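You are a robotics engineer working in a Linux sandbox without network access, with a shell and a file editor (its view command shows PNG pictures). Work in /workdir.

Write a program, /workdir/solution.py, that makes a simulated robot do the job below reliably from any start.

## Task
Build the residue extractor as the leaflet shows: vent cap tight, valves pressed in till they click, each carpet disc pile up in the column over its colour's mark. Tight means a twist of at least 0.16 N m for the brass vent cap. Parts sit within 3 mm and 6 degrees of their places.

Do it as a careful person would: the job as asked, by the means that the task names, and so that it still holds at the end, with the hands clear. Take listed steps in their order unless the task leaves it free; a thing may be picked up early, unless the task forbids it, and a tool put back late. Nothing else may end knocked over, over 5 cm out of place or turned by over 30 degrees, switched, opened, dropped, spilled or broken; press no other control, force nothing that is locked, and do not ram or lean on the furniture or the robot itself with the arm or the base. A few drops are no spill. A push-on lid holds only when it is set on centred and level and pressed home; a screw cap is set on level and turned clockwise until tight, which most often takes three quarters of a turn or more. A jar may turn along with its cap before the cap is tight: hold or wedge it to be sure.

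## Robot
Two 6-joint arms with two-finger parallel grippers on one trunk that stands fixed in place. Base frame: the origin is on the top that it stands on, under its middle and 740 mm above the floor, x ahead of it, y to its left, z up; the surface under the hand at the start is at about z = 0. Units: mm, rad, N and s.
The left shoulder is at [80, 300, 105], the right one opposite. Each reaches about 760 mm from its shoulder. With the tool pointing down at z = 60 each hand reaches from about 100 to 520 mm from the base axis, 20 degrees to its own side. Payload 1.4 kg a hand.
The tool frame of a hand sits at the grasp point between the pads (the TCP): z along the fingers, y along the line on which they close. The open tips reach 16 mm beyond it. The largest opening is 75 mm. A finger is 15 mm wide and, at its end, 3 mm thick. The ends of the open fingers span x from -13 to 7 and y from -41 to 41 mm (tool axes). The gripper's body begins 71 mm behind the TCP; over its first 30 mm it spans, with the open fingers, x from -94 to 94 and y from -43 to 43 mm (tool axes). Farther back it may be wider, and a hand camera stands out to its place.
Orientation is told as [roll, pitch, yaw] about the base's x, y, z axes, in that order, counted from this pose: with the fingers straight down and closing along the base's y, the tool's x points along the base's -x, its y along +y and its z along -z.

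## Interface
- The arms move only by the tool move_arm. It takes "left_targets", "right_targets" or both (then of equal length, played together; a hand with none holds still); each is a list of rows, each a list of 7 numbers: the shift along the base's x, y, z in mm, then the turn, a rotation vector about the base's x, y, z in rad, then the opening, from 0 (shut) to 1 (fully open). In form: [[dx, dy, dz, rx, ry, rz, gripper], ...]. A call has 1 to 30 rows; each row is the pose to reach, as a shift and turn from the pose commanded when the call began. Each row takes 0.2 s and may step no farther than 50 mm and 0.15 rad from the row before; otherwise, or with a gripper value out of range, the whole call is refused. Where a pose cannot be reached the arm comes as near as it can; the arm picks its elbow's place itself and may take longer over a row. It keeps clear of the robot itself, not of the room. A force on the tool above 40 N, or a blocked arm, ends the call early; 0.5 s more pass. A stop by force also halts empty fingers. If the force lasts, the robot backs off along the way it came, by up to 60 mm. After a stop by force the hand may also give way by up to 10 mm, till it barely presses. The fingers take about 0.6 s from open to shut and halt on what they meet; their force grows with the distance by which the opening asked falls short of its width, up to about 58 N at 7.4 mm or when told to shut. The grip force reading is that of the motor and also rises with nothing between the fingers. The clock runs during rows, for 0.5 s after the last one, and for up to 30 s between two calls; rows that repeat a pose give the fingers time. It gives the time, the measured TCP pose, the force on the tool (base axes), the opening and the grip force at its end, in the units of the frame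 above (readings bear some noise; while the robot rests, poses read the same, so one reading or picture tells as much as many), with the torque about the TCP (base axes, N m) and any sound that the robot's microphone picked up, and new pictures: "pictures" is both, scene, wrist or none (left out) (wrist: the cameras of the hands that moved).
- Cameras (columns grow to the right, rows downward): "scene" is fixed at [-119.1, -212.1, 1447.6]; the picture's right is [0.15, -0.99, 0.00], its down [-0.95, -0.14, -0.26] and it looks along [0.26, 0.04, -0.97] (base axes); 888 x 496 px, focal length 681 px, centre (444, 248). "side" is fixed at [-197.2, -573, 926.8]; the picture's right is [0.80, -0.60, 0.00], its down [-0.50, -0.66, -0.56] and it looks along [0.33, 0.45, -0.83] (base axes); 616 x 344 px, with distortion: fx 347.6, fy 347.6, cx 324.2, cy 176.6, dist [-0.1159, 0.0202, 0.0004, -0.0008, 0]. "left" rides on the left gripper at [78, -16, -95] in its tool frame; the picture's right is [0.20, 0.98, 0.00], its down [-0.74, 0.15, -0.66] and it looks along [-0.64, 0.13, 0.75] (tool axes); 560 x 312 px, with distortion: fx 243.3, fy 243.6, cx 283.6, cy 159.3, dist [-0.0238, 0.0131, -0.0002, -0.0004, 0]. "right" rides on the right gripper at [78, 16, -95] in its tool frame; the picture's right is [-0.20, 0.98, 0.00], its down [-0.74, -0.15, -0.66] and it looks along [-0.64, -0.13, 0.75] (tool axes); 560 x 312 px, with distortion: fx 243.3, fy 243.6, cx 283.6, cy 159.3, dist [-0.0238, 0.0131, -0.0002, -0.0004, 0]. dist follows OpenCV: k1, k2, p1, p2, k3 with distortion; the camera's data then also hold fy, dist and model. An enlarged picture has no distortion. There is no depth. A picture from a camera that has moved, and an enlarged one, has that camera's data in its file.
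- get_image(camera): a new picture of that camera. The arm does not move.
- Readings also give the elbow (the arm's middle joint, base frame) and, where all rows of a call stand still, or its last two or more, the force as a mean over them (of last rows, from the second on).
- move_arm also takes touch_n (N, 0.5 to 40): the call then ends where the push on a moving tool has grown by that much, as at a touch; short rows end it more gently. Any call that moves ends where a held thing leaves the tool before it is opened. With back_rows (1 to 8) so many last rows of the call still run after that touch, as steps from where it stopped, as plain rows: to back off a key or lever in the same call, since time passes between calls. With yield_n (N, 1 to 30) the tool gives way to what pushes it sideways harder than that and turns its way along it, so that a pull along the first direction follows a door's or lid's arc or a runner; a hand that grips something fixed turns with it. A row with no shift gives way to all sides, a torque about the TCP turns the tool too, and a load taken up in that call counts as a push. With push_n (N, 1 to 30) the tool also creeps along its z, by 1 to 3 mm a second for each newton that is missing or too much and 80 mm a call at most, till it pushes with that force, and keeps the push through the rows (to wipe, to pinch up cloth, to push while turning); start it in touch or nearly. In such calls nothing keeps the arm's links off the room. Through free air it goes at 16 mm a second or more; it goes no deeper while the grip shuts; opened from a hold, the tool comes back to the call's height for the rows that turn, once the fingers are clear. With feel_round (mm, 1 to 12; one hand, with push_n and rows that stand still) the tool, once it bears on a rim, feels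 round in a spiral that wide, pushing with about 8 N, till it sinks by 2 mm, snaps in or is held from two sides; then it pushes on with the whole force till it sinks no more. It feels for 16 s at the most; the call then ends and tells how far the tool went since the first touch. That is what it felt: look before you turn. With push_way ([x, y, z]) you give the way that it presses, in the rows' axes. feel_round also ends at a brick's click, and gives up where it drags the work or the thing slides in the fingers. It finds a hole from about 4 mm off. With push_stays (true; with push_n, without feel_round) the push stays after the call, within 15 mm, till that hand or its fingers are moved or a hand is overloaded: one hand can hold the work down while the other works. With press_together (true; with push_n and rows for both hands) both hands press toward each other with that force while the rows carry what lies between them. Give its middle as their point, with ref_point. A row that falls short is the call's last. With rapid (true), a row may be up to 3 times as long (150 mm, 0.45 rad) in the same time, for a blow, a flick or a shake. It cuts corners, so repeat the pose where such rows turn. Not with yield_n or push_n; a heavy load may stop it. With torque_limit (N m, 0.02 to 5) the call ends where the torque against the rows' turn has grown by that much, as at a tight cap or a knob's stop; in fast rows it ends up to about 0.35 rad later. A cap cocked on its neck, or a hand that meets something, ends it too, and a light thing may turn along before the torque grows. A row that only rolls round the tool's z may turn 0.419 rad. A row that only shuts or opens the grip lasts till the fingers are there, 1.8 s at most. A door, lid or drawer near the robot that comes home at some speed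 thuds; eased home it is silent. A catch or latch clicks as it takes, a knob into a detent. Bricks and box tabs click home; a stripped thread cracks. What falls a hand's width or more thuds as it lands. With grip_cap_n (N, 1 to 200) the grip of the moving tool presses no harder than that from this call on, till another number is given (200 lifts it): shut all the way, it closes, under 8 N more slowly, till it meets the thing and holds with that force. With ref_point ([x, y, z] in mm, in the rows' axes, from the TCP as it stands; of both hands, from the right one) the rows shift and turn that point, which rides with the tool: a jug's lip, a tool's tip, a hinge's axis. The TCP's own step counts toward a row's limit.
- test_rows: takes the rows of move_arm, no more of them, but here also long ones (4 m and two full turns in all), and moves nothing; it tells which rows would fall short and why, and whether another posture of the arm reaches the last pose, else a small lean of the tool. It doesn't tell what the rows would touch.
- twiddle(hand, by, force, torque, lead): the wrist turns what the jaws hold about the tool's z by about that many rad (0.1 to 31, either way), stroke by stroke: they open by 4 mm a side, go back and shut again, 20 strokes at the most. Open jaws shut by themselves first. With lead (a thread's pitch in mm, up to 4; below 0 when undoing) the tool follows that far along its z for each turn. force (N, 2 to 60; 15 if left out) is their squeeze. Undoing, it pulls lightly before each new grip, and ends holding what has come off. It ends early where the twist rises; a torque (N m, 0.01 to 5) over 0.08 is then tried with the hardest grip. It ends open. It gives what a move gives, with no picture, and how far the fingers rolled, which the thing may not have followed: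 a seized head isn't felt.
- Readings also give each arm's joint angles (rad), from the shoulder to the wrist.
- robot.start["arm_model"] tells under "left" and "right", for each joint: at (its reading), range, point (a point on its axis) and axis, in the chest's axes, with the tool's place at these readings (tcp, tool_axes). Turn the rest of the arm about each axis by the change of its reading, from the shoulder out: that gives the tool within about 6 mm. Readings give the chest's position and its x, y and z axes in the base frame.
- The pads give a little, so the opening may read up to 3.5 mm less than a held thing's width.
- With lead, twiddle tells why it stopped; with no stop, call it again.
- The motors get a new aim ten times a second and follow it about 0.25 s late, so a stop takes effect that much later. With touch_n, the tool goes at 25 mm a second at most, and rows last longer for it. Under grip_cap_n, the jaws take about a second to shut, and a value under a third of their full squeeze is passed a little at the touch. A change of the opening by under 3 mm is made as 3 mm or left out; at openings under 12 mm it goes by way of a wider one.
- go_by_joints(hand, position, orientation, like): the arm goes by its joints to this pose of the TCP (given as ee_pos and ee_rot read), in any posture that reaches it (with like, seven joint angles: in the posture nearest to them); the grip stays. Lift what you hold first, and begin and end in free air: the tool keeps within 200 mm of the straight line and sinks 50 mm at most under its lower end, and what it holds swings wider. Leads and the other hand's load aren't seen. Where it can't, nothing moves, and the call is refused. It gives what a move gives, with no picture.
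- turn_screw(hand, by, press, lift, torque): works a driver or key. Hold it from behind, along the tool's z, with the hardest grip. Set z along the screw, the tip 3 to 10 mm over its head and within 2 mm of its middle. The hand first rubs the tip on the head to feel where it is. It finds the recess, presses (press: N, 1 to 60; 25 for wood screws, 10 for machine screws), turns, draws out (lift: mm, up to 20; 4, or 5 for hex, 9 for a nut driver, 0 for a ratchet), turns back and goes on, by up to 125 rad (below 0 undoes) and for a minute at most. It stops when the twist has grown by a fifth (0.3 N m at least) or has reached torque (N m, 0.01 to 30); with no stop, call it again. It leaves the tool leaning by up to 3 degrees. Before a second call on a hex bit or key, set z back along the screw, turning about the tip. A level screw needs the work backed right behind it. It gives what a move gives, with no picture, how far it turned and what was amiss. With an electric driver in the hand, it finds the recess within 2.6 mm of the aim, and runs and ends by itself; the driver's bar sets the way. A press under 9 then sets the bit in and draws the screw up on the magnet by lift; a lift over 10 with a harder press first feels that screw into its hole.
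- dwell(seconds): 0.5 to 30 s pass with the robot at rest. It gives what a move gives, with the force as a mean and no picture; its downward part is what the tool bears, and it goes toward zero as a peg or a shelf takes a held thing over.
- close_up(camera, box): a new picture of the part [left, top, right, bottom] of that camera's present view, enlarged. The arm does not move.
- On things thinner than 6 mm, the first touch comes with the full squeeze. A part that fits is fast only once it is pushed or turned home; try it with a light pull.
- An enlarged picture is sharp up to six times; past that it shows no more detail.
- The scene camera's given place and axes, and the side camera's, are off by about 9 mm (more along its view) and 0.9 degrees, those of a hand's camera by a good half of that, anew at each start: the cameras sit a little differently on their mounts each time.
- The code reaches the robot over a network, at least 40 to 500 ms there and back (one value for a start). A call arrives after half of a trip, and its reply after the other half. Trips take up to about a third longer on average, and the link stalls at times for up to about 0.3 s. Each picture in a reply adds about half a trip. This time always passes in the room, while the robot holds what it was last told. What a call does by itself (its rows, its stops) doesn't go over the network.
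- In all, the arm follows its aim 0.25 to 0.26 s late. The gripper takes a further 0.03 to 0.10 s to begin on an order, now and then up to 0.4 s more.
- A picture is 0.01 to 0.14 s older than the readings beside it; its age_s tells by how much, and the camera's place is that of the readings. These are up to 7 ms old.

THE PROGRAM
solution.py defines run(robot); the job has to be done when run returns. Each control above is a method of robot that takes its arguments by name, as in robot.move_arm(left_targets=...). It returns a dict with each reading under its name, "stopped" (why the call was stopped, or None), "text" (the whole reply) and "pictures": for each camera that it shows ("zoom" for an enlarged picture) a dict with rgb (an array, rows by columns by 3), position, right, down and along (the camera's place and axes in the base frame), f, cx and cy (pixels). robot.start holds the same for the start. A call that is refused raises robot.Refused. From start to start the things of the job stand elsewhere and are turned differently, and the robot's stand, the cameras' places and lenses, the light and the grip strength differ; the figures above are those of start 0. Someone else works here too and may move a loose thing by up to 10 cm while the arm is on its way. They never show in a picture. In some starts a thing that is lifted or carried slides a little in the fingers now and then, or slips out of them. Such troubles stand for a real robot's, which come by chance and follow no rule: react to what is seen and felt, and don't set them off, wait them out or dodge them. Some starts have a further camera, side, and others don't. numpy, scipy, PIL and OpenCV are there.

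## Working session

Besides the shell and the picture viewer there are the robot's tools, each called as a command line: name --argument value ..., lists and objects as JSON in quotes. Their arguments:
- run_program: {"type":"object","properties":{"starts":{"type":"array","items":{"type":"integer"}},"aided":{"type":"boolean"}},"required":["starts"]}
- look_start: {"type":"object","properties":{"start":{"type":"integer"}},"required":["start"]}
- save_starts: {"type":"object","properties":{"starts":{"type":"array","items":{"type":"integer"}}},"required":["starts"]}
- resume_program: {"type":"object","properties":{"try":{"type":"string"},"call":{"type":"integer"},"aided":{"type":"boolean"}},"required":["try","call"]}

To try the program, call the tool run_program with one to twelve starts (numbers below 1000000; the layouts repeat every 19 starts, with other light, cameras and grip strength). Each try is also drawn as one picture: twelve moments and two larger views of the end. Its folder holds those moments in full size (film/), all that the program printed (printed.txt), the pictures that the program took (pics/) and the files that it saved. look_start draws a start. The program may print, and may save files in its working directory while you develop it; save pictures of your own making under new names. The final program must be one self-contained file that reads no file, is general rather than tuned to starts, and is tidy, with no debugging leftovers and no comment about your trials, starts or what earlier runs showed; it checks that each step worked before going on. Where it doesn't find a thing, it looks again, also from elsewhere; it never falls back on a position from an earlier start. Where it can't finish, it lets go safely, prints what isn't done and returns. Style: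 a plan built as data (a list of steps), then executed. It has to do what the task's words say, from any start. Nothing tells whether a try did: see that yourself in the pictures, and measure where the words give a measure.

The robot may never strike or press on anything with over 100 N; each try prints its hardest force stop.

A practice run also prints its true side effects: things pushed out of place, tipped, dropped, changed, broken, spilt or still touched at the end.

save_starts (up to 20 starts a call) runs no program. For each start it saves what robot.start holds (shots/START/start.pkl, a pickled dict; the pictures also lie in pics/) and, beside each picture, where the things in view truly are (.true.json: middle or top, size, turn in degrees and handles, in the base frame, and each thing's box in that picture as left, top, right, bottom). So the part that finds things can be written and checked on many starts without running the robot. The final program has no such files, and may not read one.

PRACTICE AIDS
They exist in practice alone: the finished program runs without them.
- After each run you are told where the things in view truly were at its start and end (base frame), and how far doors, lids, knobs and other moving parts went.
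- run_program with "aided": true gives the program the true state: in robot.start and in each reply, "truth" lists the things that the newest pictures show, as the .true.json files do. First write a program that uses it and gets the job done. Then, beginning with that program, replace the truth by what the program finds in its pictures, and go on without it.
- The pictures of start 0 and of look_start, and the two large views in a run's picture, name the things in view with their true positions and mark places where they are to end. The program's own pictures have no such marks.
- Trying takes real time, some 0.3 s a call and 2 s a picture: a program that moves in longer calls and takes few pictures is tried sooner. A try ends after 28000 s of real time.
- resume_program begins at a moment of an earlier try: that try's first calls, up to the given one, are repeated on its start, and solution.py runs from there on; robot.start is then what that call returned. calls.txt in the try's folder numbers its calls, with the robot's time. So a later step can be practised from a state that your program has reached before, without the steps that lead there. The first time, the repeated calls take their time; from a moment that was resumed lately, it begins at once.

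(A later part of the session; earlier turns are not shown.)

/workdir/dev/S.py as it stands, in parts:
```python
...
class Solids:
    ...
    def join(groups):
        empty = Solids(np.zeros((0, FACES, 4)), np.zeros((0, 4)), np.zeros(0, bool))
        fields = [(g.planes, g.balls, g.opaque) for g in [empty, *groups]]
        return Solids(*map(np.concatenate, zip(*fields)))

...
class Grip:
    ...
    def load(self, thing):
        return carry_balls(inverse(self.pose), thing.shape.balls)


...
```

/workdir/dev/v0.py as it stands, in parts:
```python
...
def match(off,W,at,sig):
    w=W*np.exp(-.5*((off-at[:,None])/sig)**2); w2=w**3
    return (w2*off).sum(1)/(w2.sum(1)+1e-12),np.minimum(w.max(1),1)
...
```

```bash
cd /workdir; cat runs/026_start248/printed.txt | head -30; for s in runs/02[2-6]_*; do echo "$s: $(grep -E 'stroke|pinch .* of 27.40' $s/out.txt | awk '/pinch/{f=$NF} /stroke/{printf "%s(%d,%s) ", $NF, f, $(NF-4)}' | tr -d '<' | cut -c1-700)"; done; grep -h "heard" runs/026_*/out.txt | sed 's/^[^!]*!//' | cut -c1-120 | sort | uniq -c | sort -rn | head -20
```

```text
Trouble: the cap does not get tight
Trouble: the cap does not get tight
Trouble: the cap does not get tight
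Trouble: the left arm did not get where it was sent
Trouble: the left arm did not get where it was sent
Trouble: the disc would not go in
The extractor is built.
runs/022_start0: 
runs/022_start1: 
runs/022_start10: 
runs/022_start2: 
runs/022_start3: 
runs/022_start4: 
runs/022_start8: 
runs/022_start9: 
runs/023_start214: 0.01(25,(26,) 0.07(25,(26,) 0.09(25,(26,) 0.14(23,(26,) 0.09(24,(26,) 0.40(24,(26,) 
runs/023_start222: 0.09(26,(26,) 0.13(26,(26,) 0.13(26,(26,) 0.12(27,(26,) 0.08(25,(26,) 0.36(26,(26,) 
runs/023_start224: 0.12(24,(26,) 0.09(23,(26,) 0.06(25,(26,) 0.04(25,(26,) 0.03(24,(26,) 0.25(26,(26,) 0.27(26,(26,) 0.26(25,(26,) 0.36(26,(26,) 
runs/023_start225: 
runs/024_start228: 
runs/024_start229: 
runs/024_start231: 
runs/024_start232: 
runs/024_start234: 
runs/024_start235: 
runs/024_start236: 
runs/024_start237: 
runs/024_start238: 
runs/024_start239: 
runs/024_start242: 
runs/024_start245: 
runs/025_start0: 
runs/026_start247: 0.13(27,(26,) 0.14(26,(26,) 0.28(27,(26,) 0.12(25,(26,) 0.15(27,(26,) 0.26(27,(26,) 0.31(25,(26,) 0.29(27,(26,) 0.34(26,(26,) 
runs/026_start248: 0.22(29,(26,) 0.14(24,(26,) 0.09(24,(26,) 0.15(24,(26,) 0.13(24,(26,) 0.04(24,(26,) 0.26(23,(26,) 0.21(23,(26,) 0.24(28,(26,) 0.22(30,(26,) 0.32(30,(26,) 0.28(29,(26,) 0.24(37,(26,) 0.22(37,(26,) 0.27(38,(26,) 0.24(24,(26,) 0.27(24,(26,) 0.20(24,(26,) 0.19(23,(26,) 0.32(24,(26,) 0.26(24,(26,) 0.29(23,(26,) 0.22(24,(26,) 0.23(28,(26,) 0.22(29,(26,) 0.22(29,(26,) 0.26(29,(26,) 0.25(38,(26,) 0.18(39,(26,) 0.27(38,(26,) 0.28(23,(26,) 0.30(24,(26,) 0.27(25,(26,) 0.27(24,(26,) 0.28(24,(26,) 0.17(24,(26,) 0.17(24,(26,) 0.20(24,(26,) 0.22(29,(26,) 0.22(29,(26,) 0.20(30,(26,) 0.24(30,(26,) 0.26(37,(26,) 0.30(37,(26,) 0.16(38,(26,) 0.12(29,(26,) 0.15(24,(26,) 0.17(24,(26,) 0.27(24,(26,) 0.18(24,(26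,) 
runs/026_start249: 0.09(28,(26,) 0.11(28,(26,) -0.01(29,(26,) -0.00(28,(26,) 0.01(28,(26,) 0.36(29,(26,) 
runs/026_start250: 0.17(26,(26,) 0.18(24,(26,) 0.02(24,(26,) 0.11(24,(26,) 0.07(24,(26,) 0.43(26,(26,) 
runs/026_start252: 0.16(24,(26,) -0.01(24,(26,) 0.20(25,(26,) 0.06(24,(26,) 0.16(24,(26,) 0.36(24,(26,) 
runs/026_start253: 0.04(25,(26,) 0.05(25,(26,) -0.04(25,(26,) 0.13(25,(26,) 0.10(24,(26,) 0.31(25,(26,) 
runs/026_start254: 0.18(24,(26,) 0.02(26,(26,) 0.01(25,(26,) 0.08(25,(26,) 0.10(24,(26,) 0.14(24,(26,) 0.22(23,(26,) 0.28(24,(26,) 0.33(25,(26,) 
runs/026_start255: 0.12(26,(26,) 0.01(26,(26,) -0.00(25,(26,) -0.03(26,(26,) 0.10(26,(26,) 0.29(26,(26,) 
     22  move_arm None [heard: snap]
      6  move_arm None [heard: snap stops so far: 1]
      2  move_arm None [heard: snap stops so far: 2]
      1 [956 1207s]     pushed [-0.72  0.59 -8.84] heard: snap
      1 [942 1205s]     pushed [ 0.15  0.92 -5.66] heard: snap
      1 [941 1243s]     pushed [ -0.22  -0.54 -12.16] heard: snap
      1 [931 1844s]     pushed [-0.48 -0.68 -9.88] heard: snap
      1 [926 1148s]     pushed [ -0.28  -0.43 -10.42] heard: snap
      1 [886 1182s]     pushed [ -0.71   0.28 -11.24] heard: snap
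      1 [861 981s]     pushed [ -0.88   0.18 -11.19] heard: snap
      1 [856 1106s]     pushed [-0.24 -0.15 -6.25] heard: snap
      1 [847 1071s]     pushed [ 0.44 -0.52 -9.99] heard: snap
      1 [831 1074s]     pushed [ -0.13   0.15 -11.31] heard: snap
      1 [781 1009s]     pushed [ -1.06  -0.34 -10.45] heard: snap
      1 [776 1018s]     pushed [-0.22 -0.97 -9.5 ] heard: snap
      1 [760 1003s]     pushed [-0.27  0.31 -5.41] heard: snap
      1 [730 872s]     pushed [ -0.88   0.17 -11.19] heard: snap
      1 [688 911s]     pushed [ -0.51   0.64 -10.17] heard: snap
      1 [1416 2299s]     pushed [-0.29 -0.09 -8.92] heard: snap
      1 [1400 1843s]     pushed [ -1.99   1.36 -12.41] heard: snap
```

```bash
cd /workdir/dev; cat > t92.py <<'E'
import pickle,sys,re,numpy as np
np.set_printoptions(suppress=True,linewidth=200,precision=2)
for run in sys.argv[1:]:
    L=pickle.load(open(f'/workdir/runs/{run}/log.pkl','rb'))
    print(run)
    for l in open(f'/workdir/runs/{run}/out.txt'):
        m=re.match(r'\[(\d+) .*stroke (\w+) .* (\S+)$',l)
        if m:
            n,h=int(m[1]),m[2]
            print(n,m[3],' | '.join(f"{L[i][2][h+'_moment'][2]:.2f} Fz{L[i][2][h+'_force'][2]:.0f}" for i in range(n-4,n)), L[n-2][2][h+'_finger_force'],L[n-2][2][h+'_opening'])
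            if n>300: break
E
python t92.py 026_start248 026_start247 026_start249 026_start254; ls /workdir/dev | tr '\n' ' '; ls /workdir/runs | tr '\n' ' '
```

```text
026_start248
148 0.22 0.03 Fz-0 | 0.12 Fz0 | 0.11 Fz4 | 0.01 Fz0 29.6 26.4
157 0.14 0.01 Fz0 | 0.06 Fz-0 | 0.09 Fz1 | -0.02 Fz1 24.4 26.3
166 0.09 0.00 Fz-1 | 0.11 Fz0 | 0.15 Fz1 | -0.04 Fz-0 25.4 26.1
175 0.15 -0.02 Fz-0 | 0.09 Fz0 | 0.09 Fz3 | 0.00 Fz-1 23.7 26.3
185 0.13 0.01 Fz2 | 0.13 Fz1 | 0.11 Fz2 | 0.00 Fz1 24.6 26.5
195 0.04 -0.01 Fz0 | 0.11 Fz0 | 0.26 Fz3 | 0.10 Fz0 25.8 26.0
204 0.26 -0.01 Fz-0 | 0.30 Fz0 | 0.27 Fz2 | 0.06 Fz0 27.4 26.1
213 0.21 -0.01 Fz1 | 0.26 Fz-0 | 0.29 Fz2 | 0.05 Fz0 26.3 26.1
222 0.24 0.02 Fz-0 | 0.30 Fz-0 | 0.28 Fz2 | 0.09 Fz0 27.6 26.1
232 0.22 -0.01 Fz-0 | 0.29 Fz-0 | 0.29 Fz2 | 0.06 Fz1 28.4 26.1
241 0.32 -0.01 Fz1 | 0.25 Fz0 | 0.26 Fz2 | 0.03 Fz-0 28.5 26.1
250 0.28 -0.02 Fz-0 | 0.31 Fz1 | 0.29 Fz3 | 0.12 Fz1 28.7 26.1
259 0.24 0.00 Fz0 | 0.28 Fz-1 | 0.25 Fz2 | -0.01 Fz-1 35.6 26.0
267 0.22 -0.07 Fz-0 | 0.26 Fz-1 | 0.27 Fz3 | 0.00 Fz0 35.6 26.0
275 0.27 -0.11 Fz1 | 0.27 Fz1 | 0.28 Fz3 | 0.01 Fz-0 37.0 26.0
296 0.24 -0.03 Fz-0 | 0.26 Fz0 | 0.30 Fz2 | -0.01 Fz0 27.0 26.1
305 0.27 -0.02 Fz1 | 0.29 Fz1 | 0.30 Fz3 | 0.05 Fz1 27.6 26.2
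026_start247
243 0.13 0.03 Fz0 | 0.09 Fz0 | 0.10 Fz2 | -0.02 Fz0 26.4 26.3
251 0.14 -0.04 Fz-0 | 0.07 Fz-0 | 0.04 Fz4 | -0.10 Fz-0 26.2 26.3
261 0.28 0.04 Fz-0 | 0.11 Fz-1 | 0.08 Fz2 | -0.04 Fz-0 26.8 26.3
270 0.12 0.01 Fz1 | 0.11 Fz0 | 0.09 Fz4 | -0.06 Fz-0 25.1 26.3
278 0.15 -0.05 Fz0 | 0.13 Fz-0 | 0.10 Fz3 | -0.11 Fz0 26.8 26.3
287 0.26 0.00 Fz-0 | 0.09 Fz1 | 0.26 Fz3 | 0.09 Fz-0 27.8 26.3
296 0.31 0.00 Fz0 | 0.28 Fz0 | 0.26 Fz3 | 0.07 Fz1 29.7 26.3
304 0.29 -0.02 Fz0 | 0.24 Fz-1 | 0.24 Fz2 | 0.04 Fz0 27.8 26.6
026_start249
311 0.09 0.01 Fz1 | 0.08 Fz-1 | 0.09 Fz3 | -0.04 Fz-0 28.7 26.3
026_start254
148 0.18 0.04 Fz-0 | 0.12 Fz0 | 0.07 Fz4 | -0.05 Fz0 24.0 26.4
158 0.02 0.04 Fz0 | 0.12 Fz-0 | 0.10 Fz1 | -0.05 Fz0 26.0 26.1
167 0.01 0.00 Fz0 | 0.15 Fz-0 | 0.09 Fz4 | 0.05 Fz1 25.0 26.1
178 0.08 0.00 Fz-1 | 0.07 Fz0 | 0.12 Fz4 | -0.06 Fz1 24.7 26.4
187 0.10 -0.01 Fz0 | 0.11 Fz0 | 0.11 Fz5 | -0.04 Fz0 24.6 26.4
196 0.14 0.00 Fz1 | 0.12 Fz0 | 0.22 Fz3 | 0.09 Fz2 27.1 26.4
204 0.22 -0.05 Fz-0 | 0.26 Fz-1 | 0.24 Fz3 | -0.01 Fz1 27.5 26.4
214 0.28 -0.03 Fz0 | 0.24 Fz-1 | 0.22 Fz2 | -0.03 Fz-0 28.0 26.4
222 0.33 -0.05 Fz0 | 0.22 Fz1 | 0.26 Fz4 | 0.00 Fz2 30.7 26.4
S.py Tc.pkl __pycache__ ba.py ba_023_start214.pkl ba_023_start222.pkl ba_023_start224.pkl boxfit.py build.py cal_base.pkl cal_cap.pkl cal_column.pkl cal_disc.pkl cal_lid.pkl cal_rack.pkl cal_valve.pkl cal_vial.pkl cp.pkl d0.py d1.py d2.py e0.py e1.py e2.py ed.py gb.pkl gb2.pkl gb3.pkl gb3p.pkl h0.py k0.py m0.py o1.txt o2.txt sh.py st0.pkl st1.pkl sv.py t1.py t10.py t11.py t12.py t13.py t14.py t15.py t2.py t20.py t21.py t22.py t3.py t30.py t31.py t32.py t33.py t34.py t4.py t40.py t41.py t42.py t43.py t44.py t45.py t46.py t47.py t48.py t49.py t5.py t50.py t51.py t52.py t53.py t54.py t55.py t56.py t57.py t58.py t59.py t6.py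 t60.py t61.py t62.py t63.py t64.py t65.py t66.py t67.py t68.py t69.py t7.py t70.py t71.py t72.py t73.py t74.py t75.py t76.py t77.py t78.py t79.py t8.py t80.py t81.py t82.py t83.py t84.py t85.py t86.out t86.py t87.py t88.py t89.py t90.out t90.py t91.py t92.py t93.py u.py v0.py wrapper_keep.py x11.py 002_start0 003_start0 003_start19 003_start38 004_start0 005_start0 006_start0 007_start0 007_start19 008_start0 008_start19 009_start0 010_start0 011_start0 011_start19 011_start38 011_start57 012_start0 012_start19 012_start38 012_start57 013_start0 013_start19 013_start38 013_start57 013_start76 013_start95 014_start76 015_start1 015_start10 015_start2 015_start3 015_start4 015_start5 015_start6 015_start7 015_start8 015_start9 016_start114 016_start116 016_start118 016_start121 016_start124 016_start131 017_start190 017_start191 017_start192 017_start193 017_start194 017_start197 017_start199 017_start200 017_start201 017_start204 017_start207 017_start208 018_start211 018_start213 018_start214 018_start216 018_start219 018_start220 018_start221 018_start222 018_start224 018_start225 018_start226 018_start227 019_start214 019_start221 019_start222 020_start0 021_start0 021_start1 021_start2 021_start3 021_start4 021_start5 022_start0 022_start1 022_start10 022_start2 022_start3 022_start4 022_start8 022_start9 023_start214 023_start222 023_start224 023_start225 024_start228 024_start229 024_start231 024_start232 024_start234 024_start235 024_start236 024_start237 024_start238 024_start239 024_start242 024_start245 025_start0 026_start247 026_start248 026_start249 026_start250 026_start252 026_start253 026_start254 026_start255 
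```

```bash
cd /workdir; grep -l -i "twiddle\|torque_limit" runs/*/calls.txt | head; ls /workdir; cat /workdir/NOTES* 2>/dev/null | head -50
```

```text
runs/009_start0/calls.txt
dev
pics
runs
shots
solution.py
src
src_bak1
src_bak2
src_bak3
start0
v
```

```bash
cd /workdir; grep -n -i "twiddle\|torque_limit" runs/009_start0/calls.txt | cut -c1-250 | head -20; ls runs/009_start0 runs/010_start0; head -c 3000 runs/009_start0/printed.txt; ls -la dev/e?.py dev/k0.py dev/h0.py dev/m0.py dev/x11.py
```

```text
51:51 148.5 s twiddle
53:53 214.3 s twiddle
runs/009_start0:
calls.txt
cp_calib.pkl
cp_capon.pkl
cp_capover.pkl
dbg
film
film.png
log.pkl
out.txt
pics
printed.txt
solution.py

runs/010_start0:
calls.txt
dbg
film
film.png
log.pkl
out.txt
pics
printed.txt
solution.py
-rw-r--r-- 1 agent agent 7280 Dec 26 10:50 dev/e0.py
-rw-r--r-- 1 agent agent 6509 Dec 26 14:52 dev/e1.py
-rw-r--r-- 1 agent agent 1437 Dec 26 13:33 dev/e2.py
-rw-r--r-- 1 agent agent  307 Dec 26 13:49 dev/ed.py
-rw-r--r-- 1 agent agent 5308 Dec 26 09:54 dev/h0.py
-rw-r--r-- 1 agent agent 1592 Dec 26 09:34 dev/k0.py
-rw-r--r-- 1 agent agent 3117 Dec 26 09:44 dev/m0.py
-rw-r--r-- 1 agent agent 4108 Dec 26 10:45 dev/x11.py
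```

```bash
cd /workdir; tail -25 runs/009_start0/out.txt | cut -c1-330; python - <<'E'
import pickle
L=pickle.load(open('/workdir/runs/009_start0/log.pkl','rb'))
for m,k,r in L:
    if m=='twiddle': print(k); print(r['text'])
E
```

```text
left_elbow: [-31.0, 238.0, 333.8]
right_ee_pos: [286.1, -255.1, 76.1]
right_ee_rot: [-0.019, 0.014, -2.033]
right_force: [0.4, 1.3, 2.6]
right_mean force: [0.52, 0.72, 2.28]
right_moment: [-0.01, 0.08, 0.05]
right_opening: 74.9
right_finger_force: 0.0
right_joint angles: [0.01, -0.225, 0.0, 2.222, 1.155, 1.55, 2.044]
right_elbow: [20.9, -300.0, 362.0]
chest position: [0.0, -0.1, 105.1]
chest axes: [[1.0, 0.0, 0.0], [0.0, 1.0, 0.0], [0.0, 0.0, 1.0]]
fingers rolled: 0.052
strokes: 3
[54 214s]     fit base sup 0.68 n 206 sur 3 f 479 [-0.8 -0.3  0.1 -0.   0.1 -0.1]
[54 214s]     fit cap sup 0.69 n 257 sur 3 f 479 [-1.1 -0.1  4.8  0.7 -0.4 -0. ]
[54 214s] cap [140.03  -0.99  84.82]
[56 218s] Traceback (most recent call last):
  File "solution.py", line 17, in run
    h.set_fingers(45); h.glide(h.line(shifted(h.pose,UP*30))); checkpoint(c,'cap')
                               ~~~~~~^^^^^^^^^^^^^^^^^^^^^^^
  File "/workdir/dev/S.py", line 977, in line
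    raise Trouble(f"the {self.name} arm cannot keep to a straight line")
S.Trouble: the right arm cannot keep to a straight line

{'hand': 'right', 'by': 9, 'force': 20, 'torque': 0.22, 'lead': 1.5}
time_s: 148.5
left_ee_pos: [259.0, 431.8, 164.9]
left_ee_rot: [-0.021, -0.614, 0.609]
left_force: [-0.2, -0.6, -0.4]
left_mean force: [-0.62, -0.2, -0.34]
left_moment: [-0.01, -0.01, 0.01]
left_opening: 37.1
left_finger_force: 0.0
left_joint angles: [-0.597, -0.518, 0.0, 2.121, 0.925, 1.557, 0.01]
left_elbow: [-32.0, 238.1, 334.1]
right_ee_pos: [288.3, -252.1, 92.8]
right_ee_rot: [0.007, 0.012, -2.012]
right_force: [0.7, 0.2, 1.6]
right_mean force: [0.53, 0.29, 2.14]
right_moment: [0.01, 0.1, 0.01]
right_opening: 74.9
right_finger_force: 0.0
right_joint angles: [0.033, -0.243, 0.0, 2.169, 1.204, 1.564, 2.047]
right_elbow: [16.1, -301.0, 361.2]
chest position: [0.0, -0.1, 105.1]
chest axes: [[1.0, 0.0, 0.0], [0.0, 1.0, 0.0], [0.0, 0.0, 1.0]]
fingers rolled: 2.251
strokes: 5
{'hand': 'right', 'by': 9, 'force': 20, 'torque': 0.22, 'lead': 1.5}
time_s: 214.3
left_ee_pos: [258.9, 431.9, 164.7]
left_ee_rot: [-0.021, -0.613, 0.609]
left_force: [-0.4, -0.2, -0.3]
left_mean force: [-0.29, 0.01, -0.06]
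left_moment: [0.06, -0.01, -0.06]
left_opening: 37.1
left_finger_force: 0.1
left_joint angles: [-0.597, -0.517, 0.0, 2.121, 0.925, 1.557, 0.01]
left_elbow: [-31.0, 238.0, 333.8]
right_ee_pos: [286.1, -255.1, 76.1]
right_ee_rot: [-0.019, 0.014, -2.033]
right_force: [0.4, 1.3, 2.6]
right_mean force: [0.52, 0.72, 2.28]
right_moment: [-0.01, 0.08, 0.05]
right_opening: 74.9
right_finger_force: 0.0
right_joint angles: [0.01, -0.225, 0.0, 2.222, 1.155, 1.55, 2.044]
right_elbow: [20.9, -300.0, 362.0]
chest position: [0.0, -0.1, 105.1]
chest axes: [[1.0, 0.0, 0.0], [0.0, 1.0, 0.0], [0.0, 0.0, 1.0]]
fingers rolled: 0.052
strokes: 3
```

```bash
cd /workdir; cat > dev/lg.sh <<'E'
#!/bin/bash
# lg.sh RUN from to [all]
f=$(ls -d /workdir/runs/$1*|head -1)/out.txt
if [ -z "$4" ]; then awk -F'[][ ]' -v a=$2 -v b=$3 '$2>=a && $2<=b' $f | grep -v "      fit \|back_off" | cut -c1-${W:-150}; else awk -F'[][ ]' -v a=$2 -v b=$3 '$2>=a && $2<=b' $f | cut -c1-${W:-150}; fi
E
chmod +x dev/lg.sh; dev/lg.sh 026_start247 770 1130; cat dev/t79.py
```

```text
[774 1015s]   ! move_arm None [heard: snap]
[775 1017s]   ! move_arm stopped in row 2 (left hand): the arm was blocked; the commanded pose is now the measured one [stops so far: 1 stopped in row
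[776 1018s]   ! go_by_joints None [stops so far: 1]
[776 1018s]     pushed [-0.22 -0.97 -9.5 ] heard: snap
[776 1018s]   enter left [left scene side] <Seat> -> True
[777 1019s]   ! move_arm None [stops so far: 1]
[778 1021s]   ! move_arm None [stops so far: 1]
[778 1021s] ===== set valve 2 into its port cpu 87.09
[778 1021s]   PICK left valve@[153,98,10] final lean 72 h 27 cost 0.39 1.67
[779 1022s]   ! go_by_joints None [stops so far: 1]
[780 1028s]   ! move_arm None [stops so far: 1]
[780 1028s]   recheck left valve@[153,98,10]
[781 1028s]   confirm left valve@[153,98,10] 0.48
[783 1031s]   ! move_arm None [stops so far: 1]
[785 1032s]   ! move_arm None [stops so far: 1]
[786 1034s]   ! move_arm None [stops so far: 1]
[787 1035s]   ! move_arm None [stops so far: 1]
[788 1036s]   ! move_arm None [stops so far: 1]
[789 1037s]   ! move_arm None [stops so far: 1]
[790 1038s]   ! move_arm None [stops so far: 1]
[791 1039s]   ! move_arm None [stops so far: 1]
[791 1039s]     steer [-0.4 -2.6 -2.1] [-0.7 -0.1 -0.1] -> [ 0.2 -1.6 -1.4] in 7
[792 1040s]   ! move_arm None [stops so far: 1]
[792 1040s]     pinch 17.80 of 19 F 58.00
[793 1042s]   ! move_arm None [stops so far: 1]
[794 1043s]   ! go_by_joints None [stops so far: 1]
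[795 1044s]   ! move_arm None [stops so far: 1]
[795 1044s]   insert left <Seat> <Stance>
[796 1046s]   ! go_by_joints None [stops so far: 1]
[797 1052s]   ! move_arm None [stops so far: 1]
[798 1053s]   ! go_by_joints None [stops so far: 1]
[799 1054s]   ! move_arm None [stops so far: 1]
[800 1055s]   ! go_by_joints None [stops so far: 1]
[800 1055s]   TROUBLE the left arm did not get where it was sent
[800 1055s] ===== set valve 2 into its port cpu 88.07
[800 1055s]   recover 0
[801 1056s]   ! go_by_joints None [stops so far: 1]
[802 1057s]   ! move_arm None [stops so far: 1]
[803 1059s]   ! move_arm None [stops so far: 1]
[804 1060s]   ! go_by_joints None [stops so far: 1]
[804 1060s]   set_aside left
[807 1060s]   set_down left <Stance>
[808 1062s]   ! go_by_joints None [stops so far: 1]
[809 1068s]   ! move_arm None [stops so far: 1]
[812 1070s]   ! move_arm None [stops so far: 1]
[813 1072s]   ! move_arm None [stops so far: 1]
[814 1074s]   ! move_arm None [stops so far: 1]
[814 1074s]   confirm left valve@[266,277,9] 0.48
[816 1075s]   ! go_by_joints None [stops so far: 1]
[817 1081s]   ! move_arm None [stops so far: 1]
[817 1081s]   PICK left valve@[266,277,9] final lean 72 h 23 cost 0.07 2.80
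[818 1082s]   ! go_by_joints None [stops so far: 1]
[819 1088s]   ! move_arm None [stops so far: 1]
[820 1089s]   ! go_by_joints None [stops so far: 1]
[821 1090s]   ! move_arm None [stops so far: 1]
[822 1091s]   ! go_by_joints None [stops so far: 1]
[822 1091s]   TROUBLE the left arm did not get where it was sent
[822 1091s] ===== set valve 2 into its port cpu 89.49
[822 1091s]   recover 0
[823 1092s]   ! go_by_joints None [stops so far: 1]
[824 1094s]   ! move_arm None [stops so far: 1]
[825 1095s]   ! go_by_joints None [stops so far: 1]
[826 1096s]   ! go_by_joints None [stops so far: 1]
[827 1101s]   ! move_arm None [stops so far: 1]
[898 1101s]   PICK left valve@[315,65,9] to T[ 400.  -143.     9.5]z[-0. -1.  0.] lean 128 h 27 cost 0.10 0.07
[899 1118s]   ! go_by_joints None [stops so far: 1]
[900 1125s]   ! move_arm None [stops so far: 1]
[900 1125s]   recheck left valve@[315,65,9]
[901 1125s]       NOFIT left rack m 0.16/0.18 n 55 sur 1 0.8px [-0.1  0.  -0.5 -0.   0.  -0. ]
[901 1125s]       NOFIT left strip m 0.14/0.21 n 41 sur 0 0.4px [ 0.2  0.  -0.3  0.   0.   0. ]
[901 1125s]       NOFIT left foot m 0.54/0.54 n 19 sur 0 0.6px [ 0.1  0.  -0.5  0.  -0.   0. ]
[901 1125s]   confirm left valve@[315,65,9] 0.48
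[902 1125s]       NOFIT left valve m 0.37/0.40 n 80 sur 3 1.7px [-0.4  1.3 -1.   0.2  0.4  0.1]
[902 1125s]   confirm left valve@[245,34,10]
[904 1128s]   ! move_arm None [stops so far: 1]
[906 1130s]   ! move_arm None [stops so far: 1]
[907 1132s]   ! move_arm None [stops so far: 1]
[908 1133s]   ! move_arm None [stops so far: 1]
[909 1135s]   ! move_arm None [stops so far: 1]
[910 1136s]   ! move_arm None [stops so far: 1]
[911 1137s]   ! move_arm None [stops so far: 1]
[912 1138s]   ! move_arm None [stops so far: 1]
[912 1138s]     steer [-4.7  4.5  2. ] [ 1.1  0.3 -0.4] -> [-0.7  1.1  0.1] in 7
[913 1140s]   ! move_arm None [stops so far: 1]
[913 1140s]     pinch 17.80 of 19 F 58.50
[914 1141s]   ! move_arm None [stops so far: 1]
[914 1141s]   set_down left <Stance>
[915 1142s]   ! go_by_joints None [stops so far: 1]
[916 1148s]   ! move_arm None [stops so far: 1]
[917 1148s]       NOFIT left rack m 0.14/0.19 n 467 sur 12 3.3px [ 3.2  0.  -0.3 -0.2 -0.4  0.2]
[919 1151s]   ! move_arm None [stops so far: 1]
[920 1152s]   ! move_arm None [stops so far: 1]
[921 1154s]   ! move_arm None [stops so far: 1]
[921 1154s]   confirm left valve@[398,-163,9] 0.48
[922 1154s] ===== set valve 2 into its port cpu 94.56
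[922 1154s]   PICK right valve@[402,-166,9] final lean 56 h 23 cost 0.23 1.09
[923 1156s]   ! go_by_joints None [stops so far: 1]
[924 1163s]   ! move_arm None [stops so far: 1]
[925 1164s]   ! move_arm None [stops so far: 1]
[926 1164s]   ! go_by_joints None [stops so far: 1]
[927 1169s]   ! move_arm None [stops so far: 1]
[927 1169s]   recheck right valve@[402,-166,9]
[928 1169s]       NOFIT right rack m 0.28/0.21 n 207 sur 3 1.8px [-1.7  0.9 -0.2  0.1  0.5 -0.1]
[928 1169s]   confirm right valve@[402,-166,9] 0.48
[930 1172s]   ! move_arm None [stops so far: 1]
[932 1173s]   ! move_arm None [stops so far: 1]
[932 1173s]     steer [ 1.4 -0.3 -0.5] [ 0.  -0.5  0.2] -> [-0.6 -0.3 -0.4] in 1
[933 1174s]   ! move_arm None [stops so far: 1]
[933 1174s]     pinch 17.80 of 19 F 57.80
[934 1176s]   ! move_arm None [stops so far: 1]
[934 1176s]   insert right <Seat> <Stance>
[935 1177s]   ! go_by_joints None [stops so far: 1]
[936 1184s]   ! move_arm None [stops so far: 1]
[937 1185s]   ! go_by_joints None [stops so far: 1]
[938 1191s]   ! move_arm None [stops so far: 1]
[938 1191s]   face left <(7, 3)> <function> [[ 1.03 -0.46  2.23  0.77  0.8   0.78] [ 1.03 -0.47  2.32  0.67  0.8   0.78]] -> True
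[938 1191s]   watchers right <Seat> <Stance> -> [right left]
[940 1191s]       NOFIT left foot m 0.54/0.70 n 21 sur 1 0.4px [-0.5  0.2  0.  -0.1 -0.  -0.1]
[942 1191s]     placing valve aside 2.90 lean 2.34 depth -7.67 seen [valve lid]
[942 1191s]   line_up right [right left] <Seat>
[943 1194s]   ! move_arm None [stops so far: 1]
[944 1196s]   ! move_arm None [stops so far: 1]
[944 1196s]     steer [ 0.9  2.4 -4.7] [ 1.7 -2.5 -0. ] -> [-0.3 -0.3  0.7] in 2
[946 1196s]     placing valve aside 0.38 lean 1.20 depth -1.38 seen [valve lid]
[947 1198s]   ! move_arm None [stops so far: 1]
[949 1198s]     placing valve aside 0.27 lean 0.86 depth 2.52 seen [valve lid]
[950 1200s]   ! move_arm None [stops so far: 1]
[951 1201s]   ! move_arm None [stops so far: 1]
[952 1202s]   ! move_arm None [stops so far: 1]
[953 1203s]   ! move_arm None [stops so far: 1]
[954 1204s]   ! move_arm None [heard: snap stops so far: 1]
[955 1206s]   ! move_arm None [stops so far: 1]
[956 1207s]   ! go_by_joints None [stops so far: 1]
[956 1207s]     pushed [-0.72  0.59 -8.84] heard: snap
[956 1207s]   enter right [right left] <Seat> -> True
[957 1208s]   ! move_arm None [stops so far: 1]
[958 1210s]   ! move_arm None [stops so far: 1]
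[958 1210s] ===== set valve 3 into its port cpu 96.52
[980 1210s]   PICK left valve@[266,277,9] to T[ 400.  -143.     9.5]z[-0. -1.  0.] lean 128 h 27 cost 0.82 0.07
[981 1218s]   ! go_by_joints None [stops so far: 1]
[982 1223s]   ! move_arm None [stops so far: 1]
[983 1224s]   ! go_by_joints None [stops so far: 1]
[984 1229s]   ! move_arm None [stops so far: 1]
[984 1229s]   recheck left valve@[266,277,9]
[985 1229s]       NOFIT left rack m 0.27/0.28 n 153 sur 0 0.6px [ 0.   0.1 -0.2  0.1 -0.1 -0. ]
[985 1229s]   confirm left valve@[266,276,9] 0.48
[987 1232s]   ! move_arm None [stops so far: 1]
[989 1233s]   ! move_arm None [stops so far: 1]
[990 1234s]   ! move_arm None [stops so far: 1]
[991 1236s]   ! move_arm None [stops so far: 1]
[992 1237s]   ! move_arm None [stops so far: 1]
[992 1237s]     steer [ 3.1 -0.5  2.2] [-0.1 -1.4 -0.1] -> [0.8 0.4 0.9] in 4
[993 1238s]   ! move_arm None [stops so far: 1]
[993 1238s]     pinch 17.80 of 19 F 57.70
[994 1240s]   ! move_arm None [stops so far: 1]
[994 1240s]   set_down left <Stance>
[995 1240s]   ! go_by_joints None [stops so far: 1]
[996 1246s]   ! move_arm None [stops so far: 1]
[997 1246s]       NOFIT left rack m 0.11/0.18 n 418 sur 19 3.5px [ 2.6  0.4 -0.1 -0.3 -0.1  0.3]
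[999 1249s]   ! move_arm None [stops so far: 1]
[1000 1251s]   ! move_arm None [stops so far: 1]
[1001 1253s]   ! move_arm None [stops so far: 1]
[1001 1253s]   confirm left valve@[399,-162,9] 0.48
[1002 1253s] ===== set valve 3 into its port cpu 100.64
[1002 1253s]   PICK right valve@[399,-163,9] final lean 56 h 27 cost 0.23 1.00
[1003 1254s]   ! go_by_joints None [stops so far: 1]
[1004 1261s]   ! move_arm None [stops so far: 1]
[1005 1262s]   ! move_arm None [stops so far: 1]
[1006 1263s]   ! go_by_joints None [stops so far: 1]
[1007 1267s]   ! move_arm None [stops so far: 1]
[1007 1267s]   recheck right valve@[399,-163,9]
[1008 1267s]       NOFIT right rack m 0.26/0.20 n 195 sur 2 1.8px [-1.7  0.5 -0.2  0.   0.4 -0. ]
[1008 1267s]   confirm right valve@[399,-163,9] 0.48
[1010 1270s]   ! move_arm None [stops so far: 1]
[1012 1272s]   ! move_arm None [stops so far: 1]
[1012 1272s]     steer [ 1.6 -1.2 -1.8] [ 0.1 -0.2 -0.1] -> [-0.4 -0.3 -0.1] in 1
[1013 1273s]   ! move_arm None [stops so far: 1]
[1013 1273s]     pinch 17.80 of 19 F 58.10
[1014 1274s]   ! move_arm None [stops so far: 1]
[1014 1274s]   insert right <Seat> <Stance>
[1015 1276s]   ! go_by_joints None [stops so far: 1]
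[1016 1282s]   ! move_arm None [stops so far: 1]
[1017 1284s]   ! move_arm None [stops so far: 1]
[1018 1285s]   ! go_by_joints None [stops so far: 1]
[1019 1291s]   ! move_arm None [stops so far: 1]
[1019 1291s]   face left <(7, 3)> <function> [[ 1.04 -0.46  2.22  0.59  0.63  0.52] [ 1.04 -0.46  2.35  0.45  0.63  0.52]] -> True
[1019 1291s]   watchers right <Seat> <Stance> -> [right left]
[1023 1291s]     placing valve aside 3.85 lean 3.55 depth -17.29 seen [valve lid]
[1023 1291s]   line_up right [right left] <Seat>
[1024 1294s]   ! move_arm None [stops so far: 1]
[1025 1295s]   ! move_arm None [stops so far: 1]
[1026 1296s]   ! move_arm None [stops so far: 1]
[1027 1298s]   ! move_arm None [stops so far: 1]
[1028 1299s]   ! move_arm None [stops so far: 1]
[1029 1300s]   ! move_arm None [stops so far: 1]
[1030 1301s]   ! move_arm None [stops so far: 1]
[1030 1301s]     steer [  3.7  -0.5 -14.3] [ 2.1 -3.5  0. ] -> [-0.2  0.2 -0. ] in 7
[1032 1301s]     placing valve aside 0.98 lean 0.09 depth -1.65 seen [valve lid]
[1033 1303s]   ! move_arm None [stops so far: 1]
[1034 1304s]   ! move_arm None [stops so far: 1]
[1035 1305s]   ! move_arm None [stops so far: 1]
[1036 1306s]   ! move_arm None [stops so far: 1]
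[1037 1307s]   ! move_arm None [stops so far: 1]
[1038 1308s]   ! move_arm None [stops so far: 1]
[1039 1309s]   ! move_arm None [stops so far: 1]
[1039 1309s]     steer [ 0.8 -0.4  1.3] [ 0.5 -0.2  0. ] -> [-0.2 -0.6 -0.5] in 7
[1041 1309s]     placing valve aside 0.37 lean 0.80 depth -2.91 seen [valve lid]
[1042 1312s]   ! move_arm None [stops so far: 1]
[1044 1312s]     placing valve aside 0.07 lean 0.46 depth 2.88 seen [valve lid]
[1045 1314s]   ! move_arm None [stops so far: 1]
[1046 1315s]   ! move_arm None [stops so far: 1]
[1047 1316s]   ! move_arm None [stops so far: 1]
[1048 1317s]   ! move_arm None [stops so far: 1]
[1049 1318s]   ! move_arm None [heard: snap stops so far: 1]
[1050 1320s]   ! move_arm None [stops so far: 1]
[1051 1320s]   ! go_by_joints None [stops so far: 1]
[1051 1320s]     pushed [-0.91  1.35 -8.75] heard: snap
[1051 1320s]   enter right [right left] <Seat> -> True
[1052 1322s]   ! move_arm None [stops so far: 1]
[1053 1324s]   ! move_arm None [stops so far: 1]
[1053 1324s] ===== set valve 4 into its port cpu 102.71
[1055 1324s]   PICK left valve@[245,34,9] to T[472.   52.    9.5]z[-0.71 -0.71  0.  ] lean 96 h 23 cost 1.68 0.10
[1056 1328s]   ! go_by_joints None [stops so far: 1]
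[1057 1333s]   ! move_arm None [stops so far: 1]
[1058 1334s]   ! go_by_joints None [stops so far: 1]
[1059 1339s]   ! move_arm None [stops so far: 1]
[1059 1339s]   recheck left valve@[245,34,9]
[1060 1339s]       NOFIT left rack m 0.18/0.27 n 324 sur 9 1.6px [ 1.2  1.9 -2.4  0.2  0.   0. ]
[1060 1339s]   confirm left valve@[245,34,9] 0.48
[1061 1339s]   forget valve@[245,34,9]
[1061 1339s]   examine left [245.08  33.75   9.37]
[1062 1339s]   sweep left <(3156,)>
[1063 1339s]       NOFIT left rack m 0.17/0.27 n 323 sur 12 1.6px [ 1.4  1.8 -2.2  0.2  0.  -0. ]
[1064 1339s]   TROUBLE the valve is no longer where it was
[1064 1339s] ===== set valve 4 into its port cpu 105.83
[1064 1339s]   recover 0
[1065 1341s]   ! go_by_joints None [stops so far: 1]
[1066 1344s]   ! move_arm None [stops so far: 1]
[1067 1345s]   ! go_by_joints None [stops so far: 1]
[1068 1346s]   ! go_by_joints None [stops so far: 1]
[1069 1350s]   ! move_arm None [stops so far: 1]
[1069 1350s]   complete
[1069 1350s]   visit [ 180. -480.   15.] []
[1070 1351s]   ! go_by_joints None [stops so far: 1]
[1071 1356s]   ! move_arm None [stops so far: 1]
[1071 1356s]   face right <(5, 3)> <function> -> True
[1071 1356s]   inspect right
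[1072 1356s]   sweep right <(3156,)>
[1076 1356s]   visit [360. 240.  15.] []
[1077 1359s]   ! go_by_joints None [stops so far: 1]
[1078 1363s]   ! move_arm None [stops so far: 1]
[1079 1364s]   ! go_by_joints None [stops so far: 1]
[1080 1367s]   ! move_arm None [stops so far: 1]
[1080 1367s]   face left <(5, 3)> <function> -> True
[1080 1367s]   inspect left
[1081 1367s]   sweep left <(3156,)>
[1085 1367s]   visit [160.  20.  15.] []
[1086 1370s]   ! go_by_joints None [stops so far: 1]
[1087 1373s]   ! move_arm None [stops so far: 1]
[1087 1373s]   face left <(5, 3)> <function> -> True
[1087 1373s]   inspect left
[1088 1373s]       NOFIT left rack m 0.13/0.20 n 107 sur 0 0.7px [-0.1  0.1 -0.1  0.   0.  -0. ]
[1088 1373s]       NOFIT left foot m 0.73/0.86 n 21 sur 6 0.7px [-2.1  0.6 -0.3  0.   0.  -0.1]
[1088 1373s]   sweep left <(3156,)>
[1089 1373s]       NOFIT left rack m 0.14/0.18 n 113 sur 0 0.7px [-0.2 -0.1  0.1 -0.   0.   0. ]
[1089 1373s]       NOFIT left foot m 0.33/0.86 n 21 sur 3 0.7px [-1.1  0.3 -0.1  0.   0.  -0. ]
[1093 1373s]   visit [ 180. -300.   15.] []
[1094 1376s]   ! go_by_joints None [stops so far: 1]
[1095 1381s]   ! move_arm None [stops so far: 1]
[1095 1381s]   face right <(5, 3)> <function> -> False
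[1096 1382s]   ! go_by_joints None [stops so far: 1]
[1097 1388s]   ! move_arm None [stops so far: 1]
[1097 1388s]   face left <(5, 3)> <function> -> True
[1097 1388s]   inspect left
[1098 1388s]   sweep left <(3156,)>
[1103 1388s]   visit [280.  80.  15.] []
[1104 1391s]   ! go_by_joints None [stops so far: 1]
[1105 1394s]   ! move_arm None [stops so far: 1]
[1105 1394s]   face left <(5, 3)> <function> -> True
[1105 1394s]   inspect left
[1106 1394s]   sweep left <(3156,)>
[1110 1394s]   visit [ 480. -340.   15.] []
[1111 1397s]   ! go_by_joints None [stops so far: 1]
[1112 1401s]   ! move_arm None [stops so far: 1]
[1113 1402s]   ! go_by_joints None [stops so far: 1]
[1114 1405s]   ! move_arm None [stops so far: 1]
[1114 1405s]   face right <(5, 3)> <function> -> True
[1114 1405s]   inspect right
[1115 1405s]   sweep right <(3156,)>
[1117 1405s]   visit [  80. -500.   15.] []
[1118 1408s]   ! go_by_joints None [stops so far: 1]
[1119 1412s]   ! move_arm None [stops so far: 1]
[1119 1412s]   face right <(5, 3)> <function> -> True
[1119 1412s]   inspect right
[1120 1412s]       NOFIT right foot m 0.22/0.97 n 54 sur 1 1.1px [-0.5 -1.7 -0.1 -0.3  0.1 -0. ]
[1120 1412s]   sweep right <(3156,)>
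[1121 1412s]       NOFIT right foot m 0.21/0.97 n 54 sur 1 1.1px [-0.4 -1.7 -0.1 -0.3  0.1 -0. ]
[1123 1412s]   visit [100. 260.  15.] []
[1124 1414s]   ! go_by_joints None [stops so far: 1]
[1125 1420s]   ! move_arm None [stops so far: 1]
[1125 1420s]   face left <(5, 3)> <function> -> False
[1126 1421s]   ! go_by_joints None [stops so far: 1]
[1127 1427s]   ! move_arm None [stops so far: 1]
[1127 1427s]   face right <(5, 3)> <function> -> True
[1127 1427s]   inspect right
[1128 1427s]   sweep right <(3156,)>
[1130 1427s]   visit [ 0. 60. 15.] []
# pushes: aim minus reading per call
from d1 import *
import sys
np.set_printoptions(precision=1,suppress=True)
run=sys.argv[1]; L=pickle.load(open(rundir(run)+'/log.pkl','rb')); h=sys.argv[2]
a,b=map(int,sys.argv[3:5]); last=None; tot=np.zeros(6); p0=None
for n in range(1,b+1):
    m,k,r=L[n-1]
    if h+'_joint angles' in r:
        q=np.array(r[h+'_joint angles'])[[0,1,3,4,5,6]]; p=np.array(r[h+'_ee_pos'])
        if n>=a and h+'_targets' in k:
            if p0 is None: p0=last[1]; q0=last[0]; print('q',q0.round(2).tolist())
            tot=tot+np.array(k[h+'_targets'][-1][:6])
            print(n,len(k[h+'_targets']),'aim',tot[:3],(tot[3:]*57.3),'dq',((q-q0)*1000).round().astype(int),'dp',p-p0,'F',np.array(r[h+'_force']),'op',r[h+'_opening'],[l[:70] for l in r['text'].split('\n') if not l.startswith(('left','right','time_s','chest'))])
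        last=q,p
```

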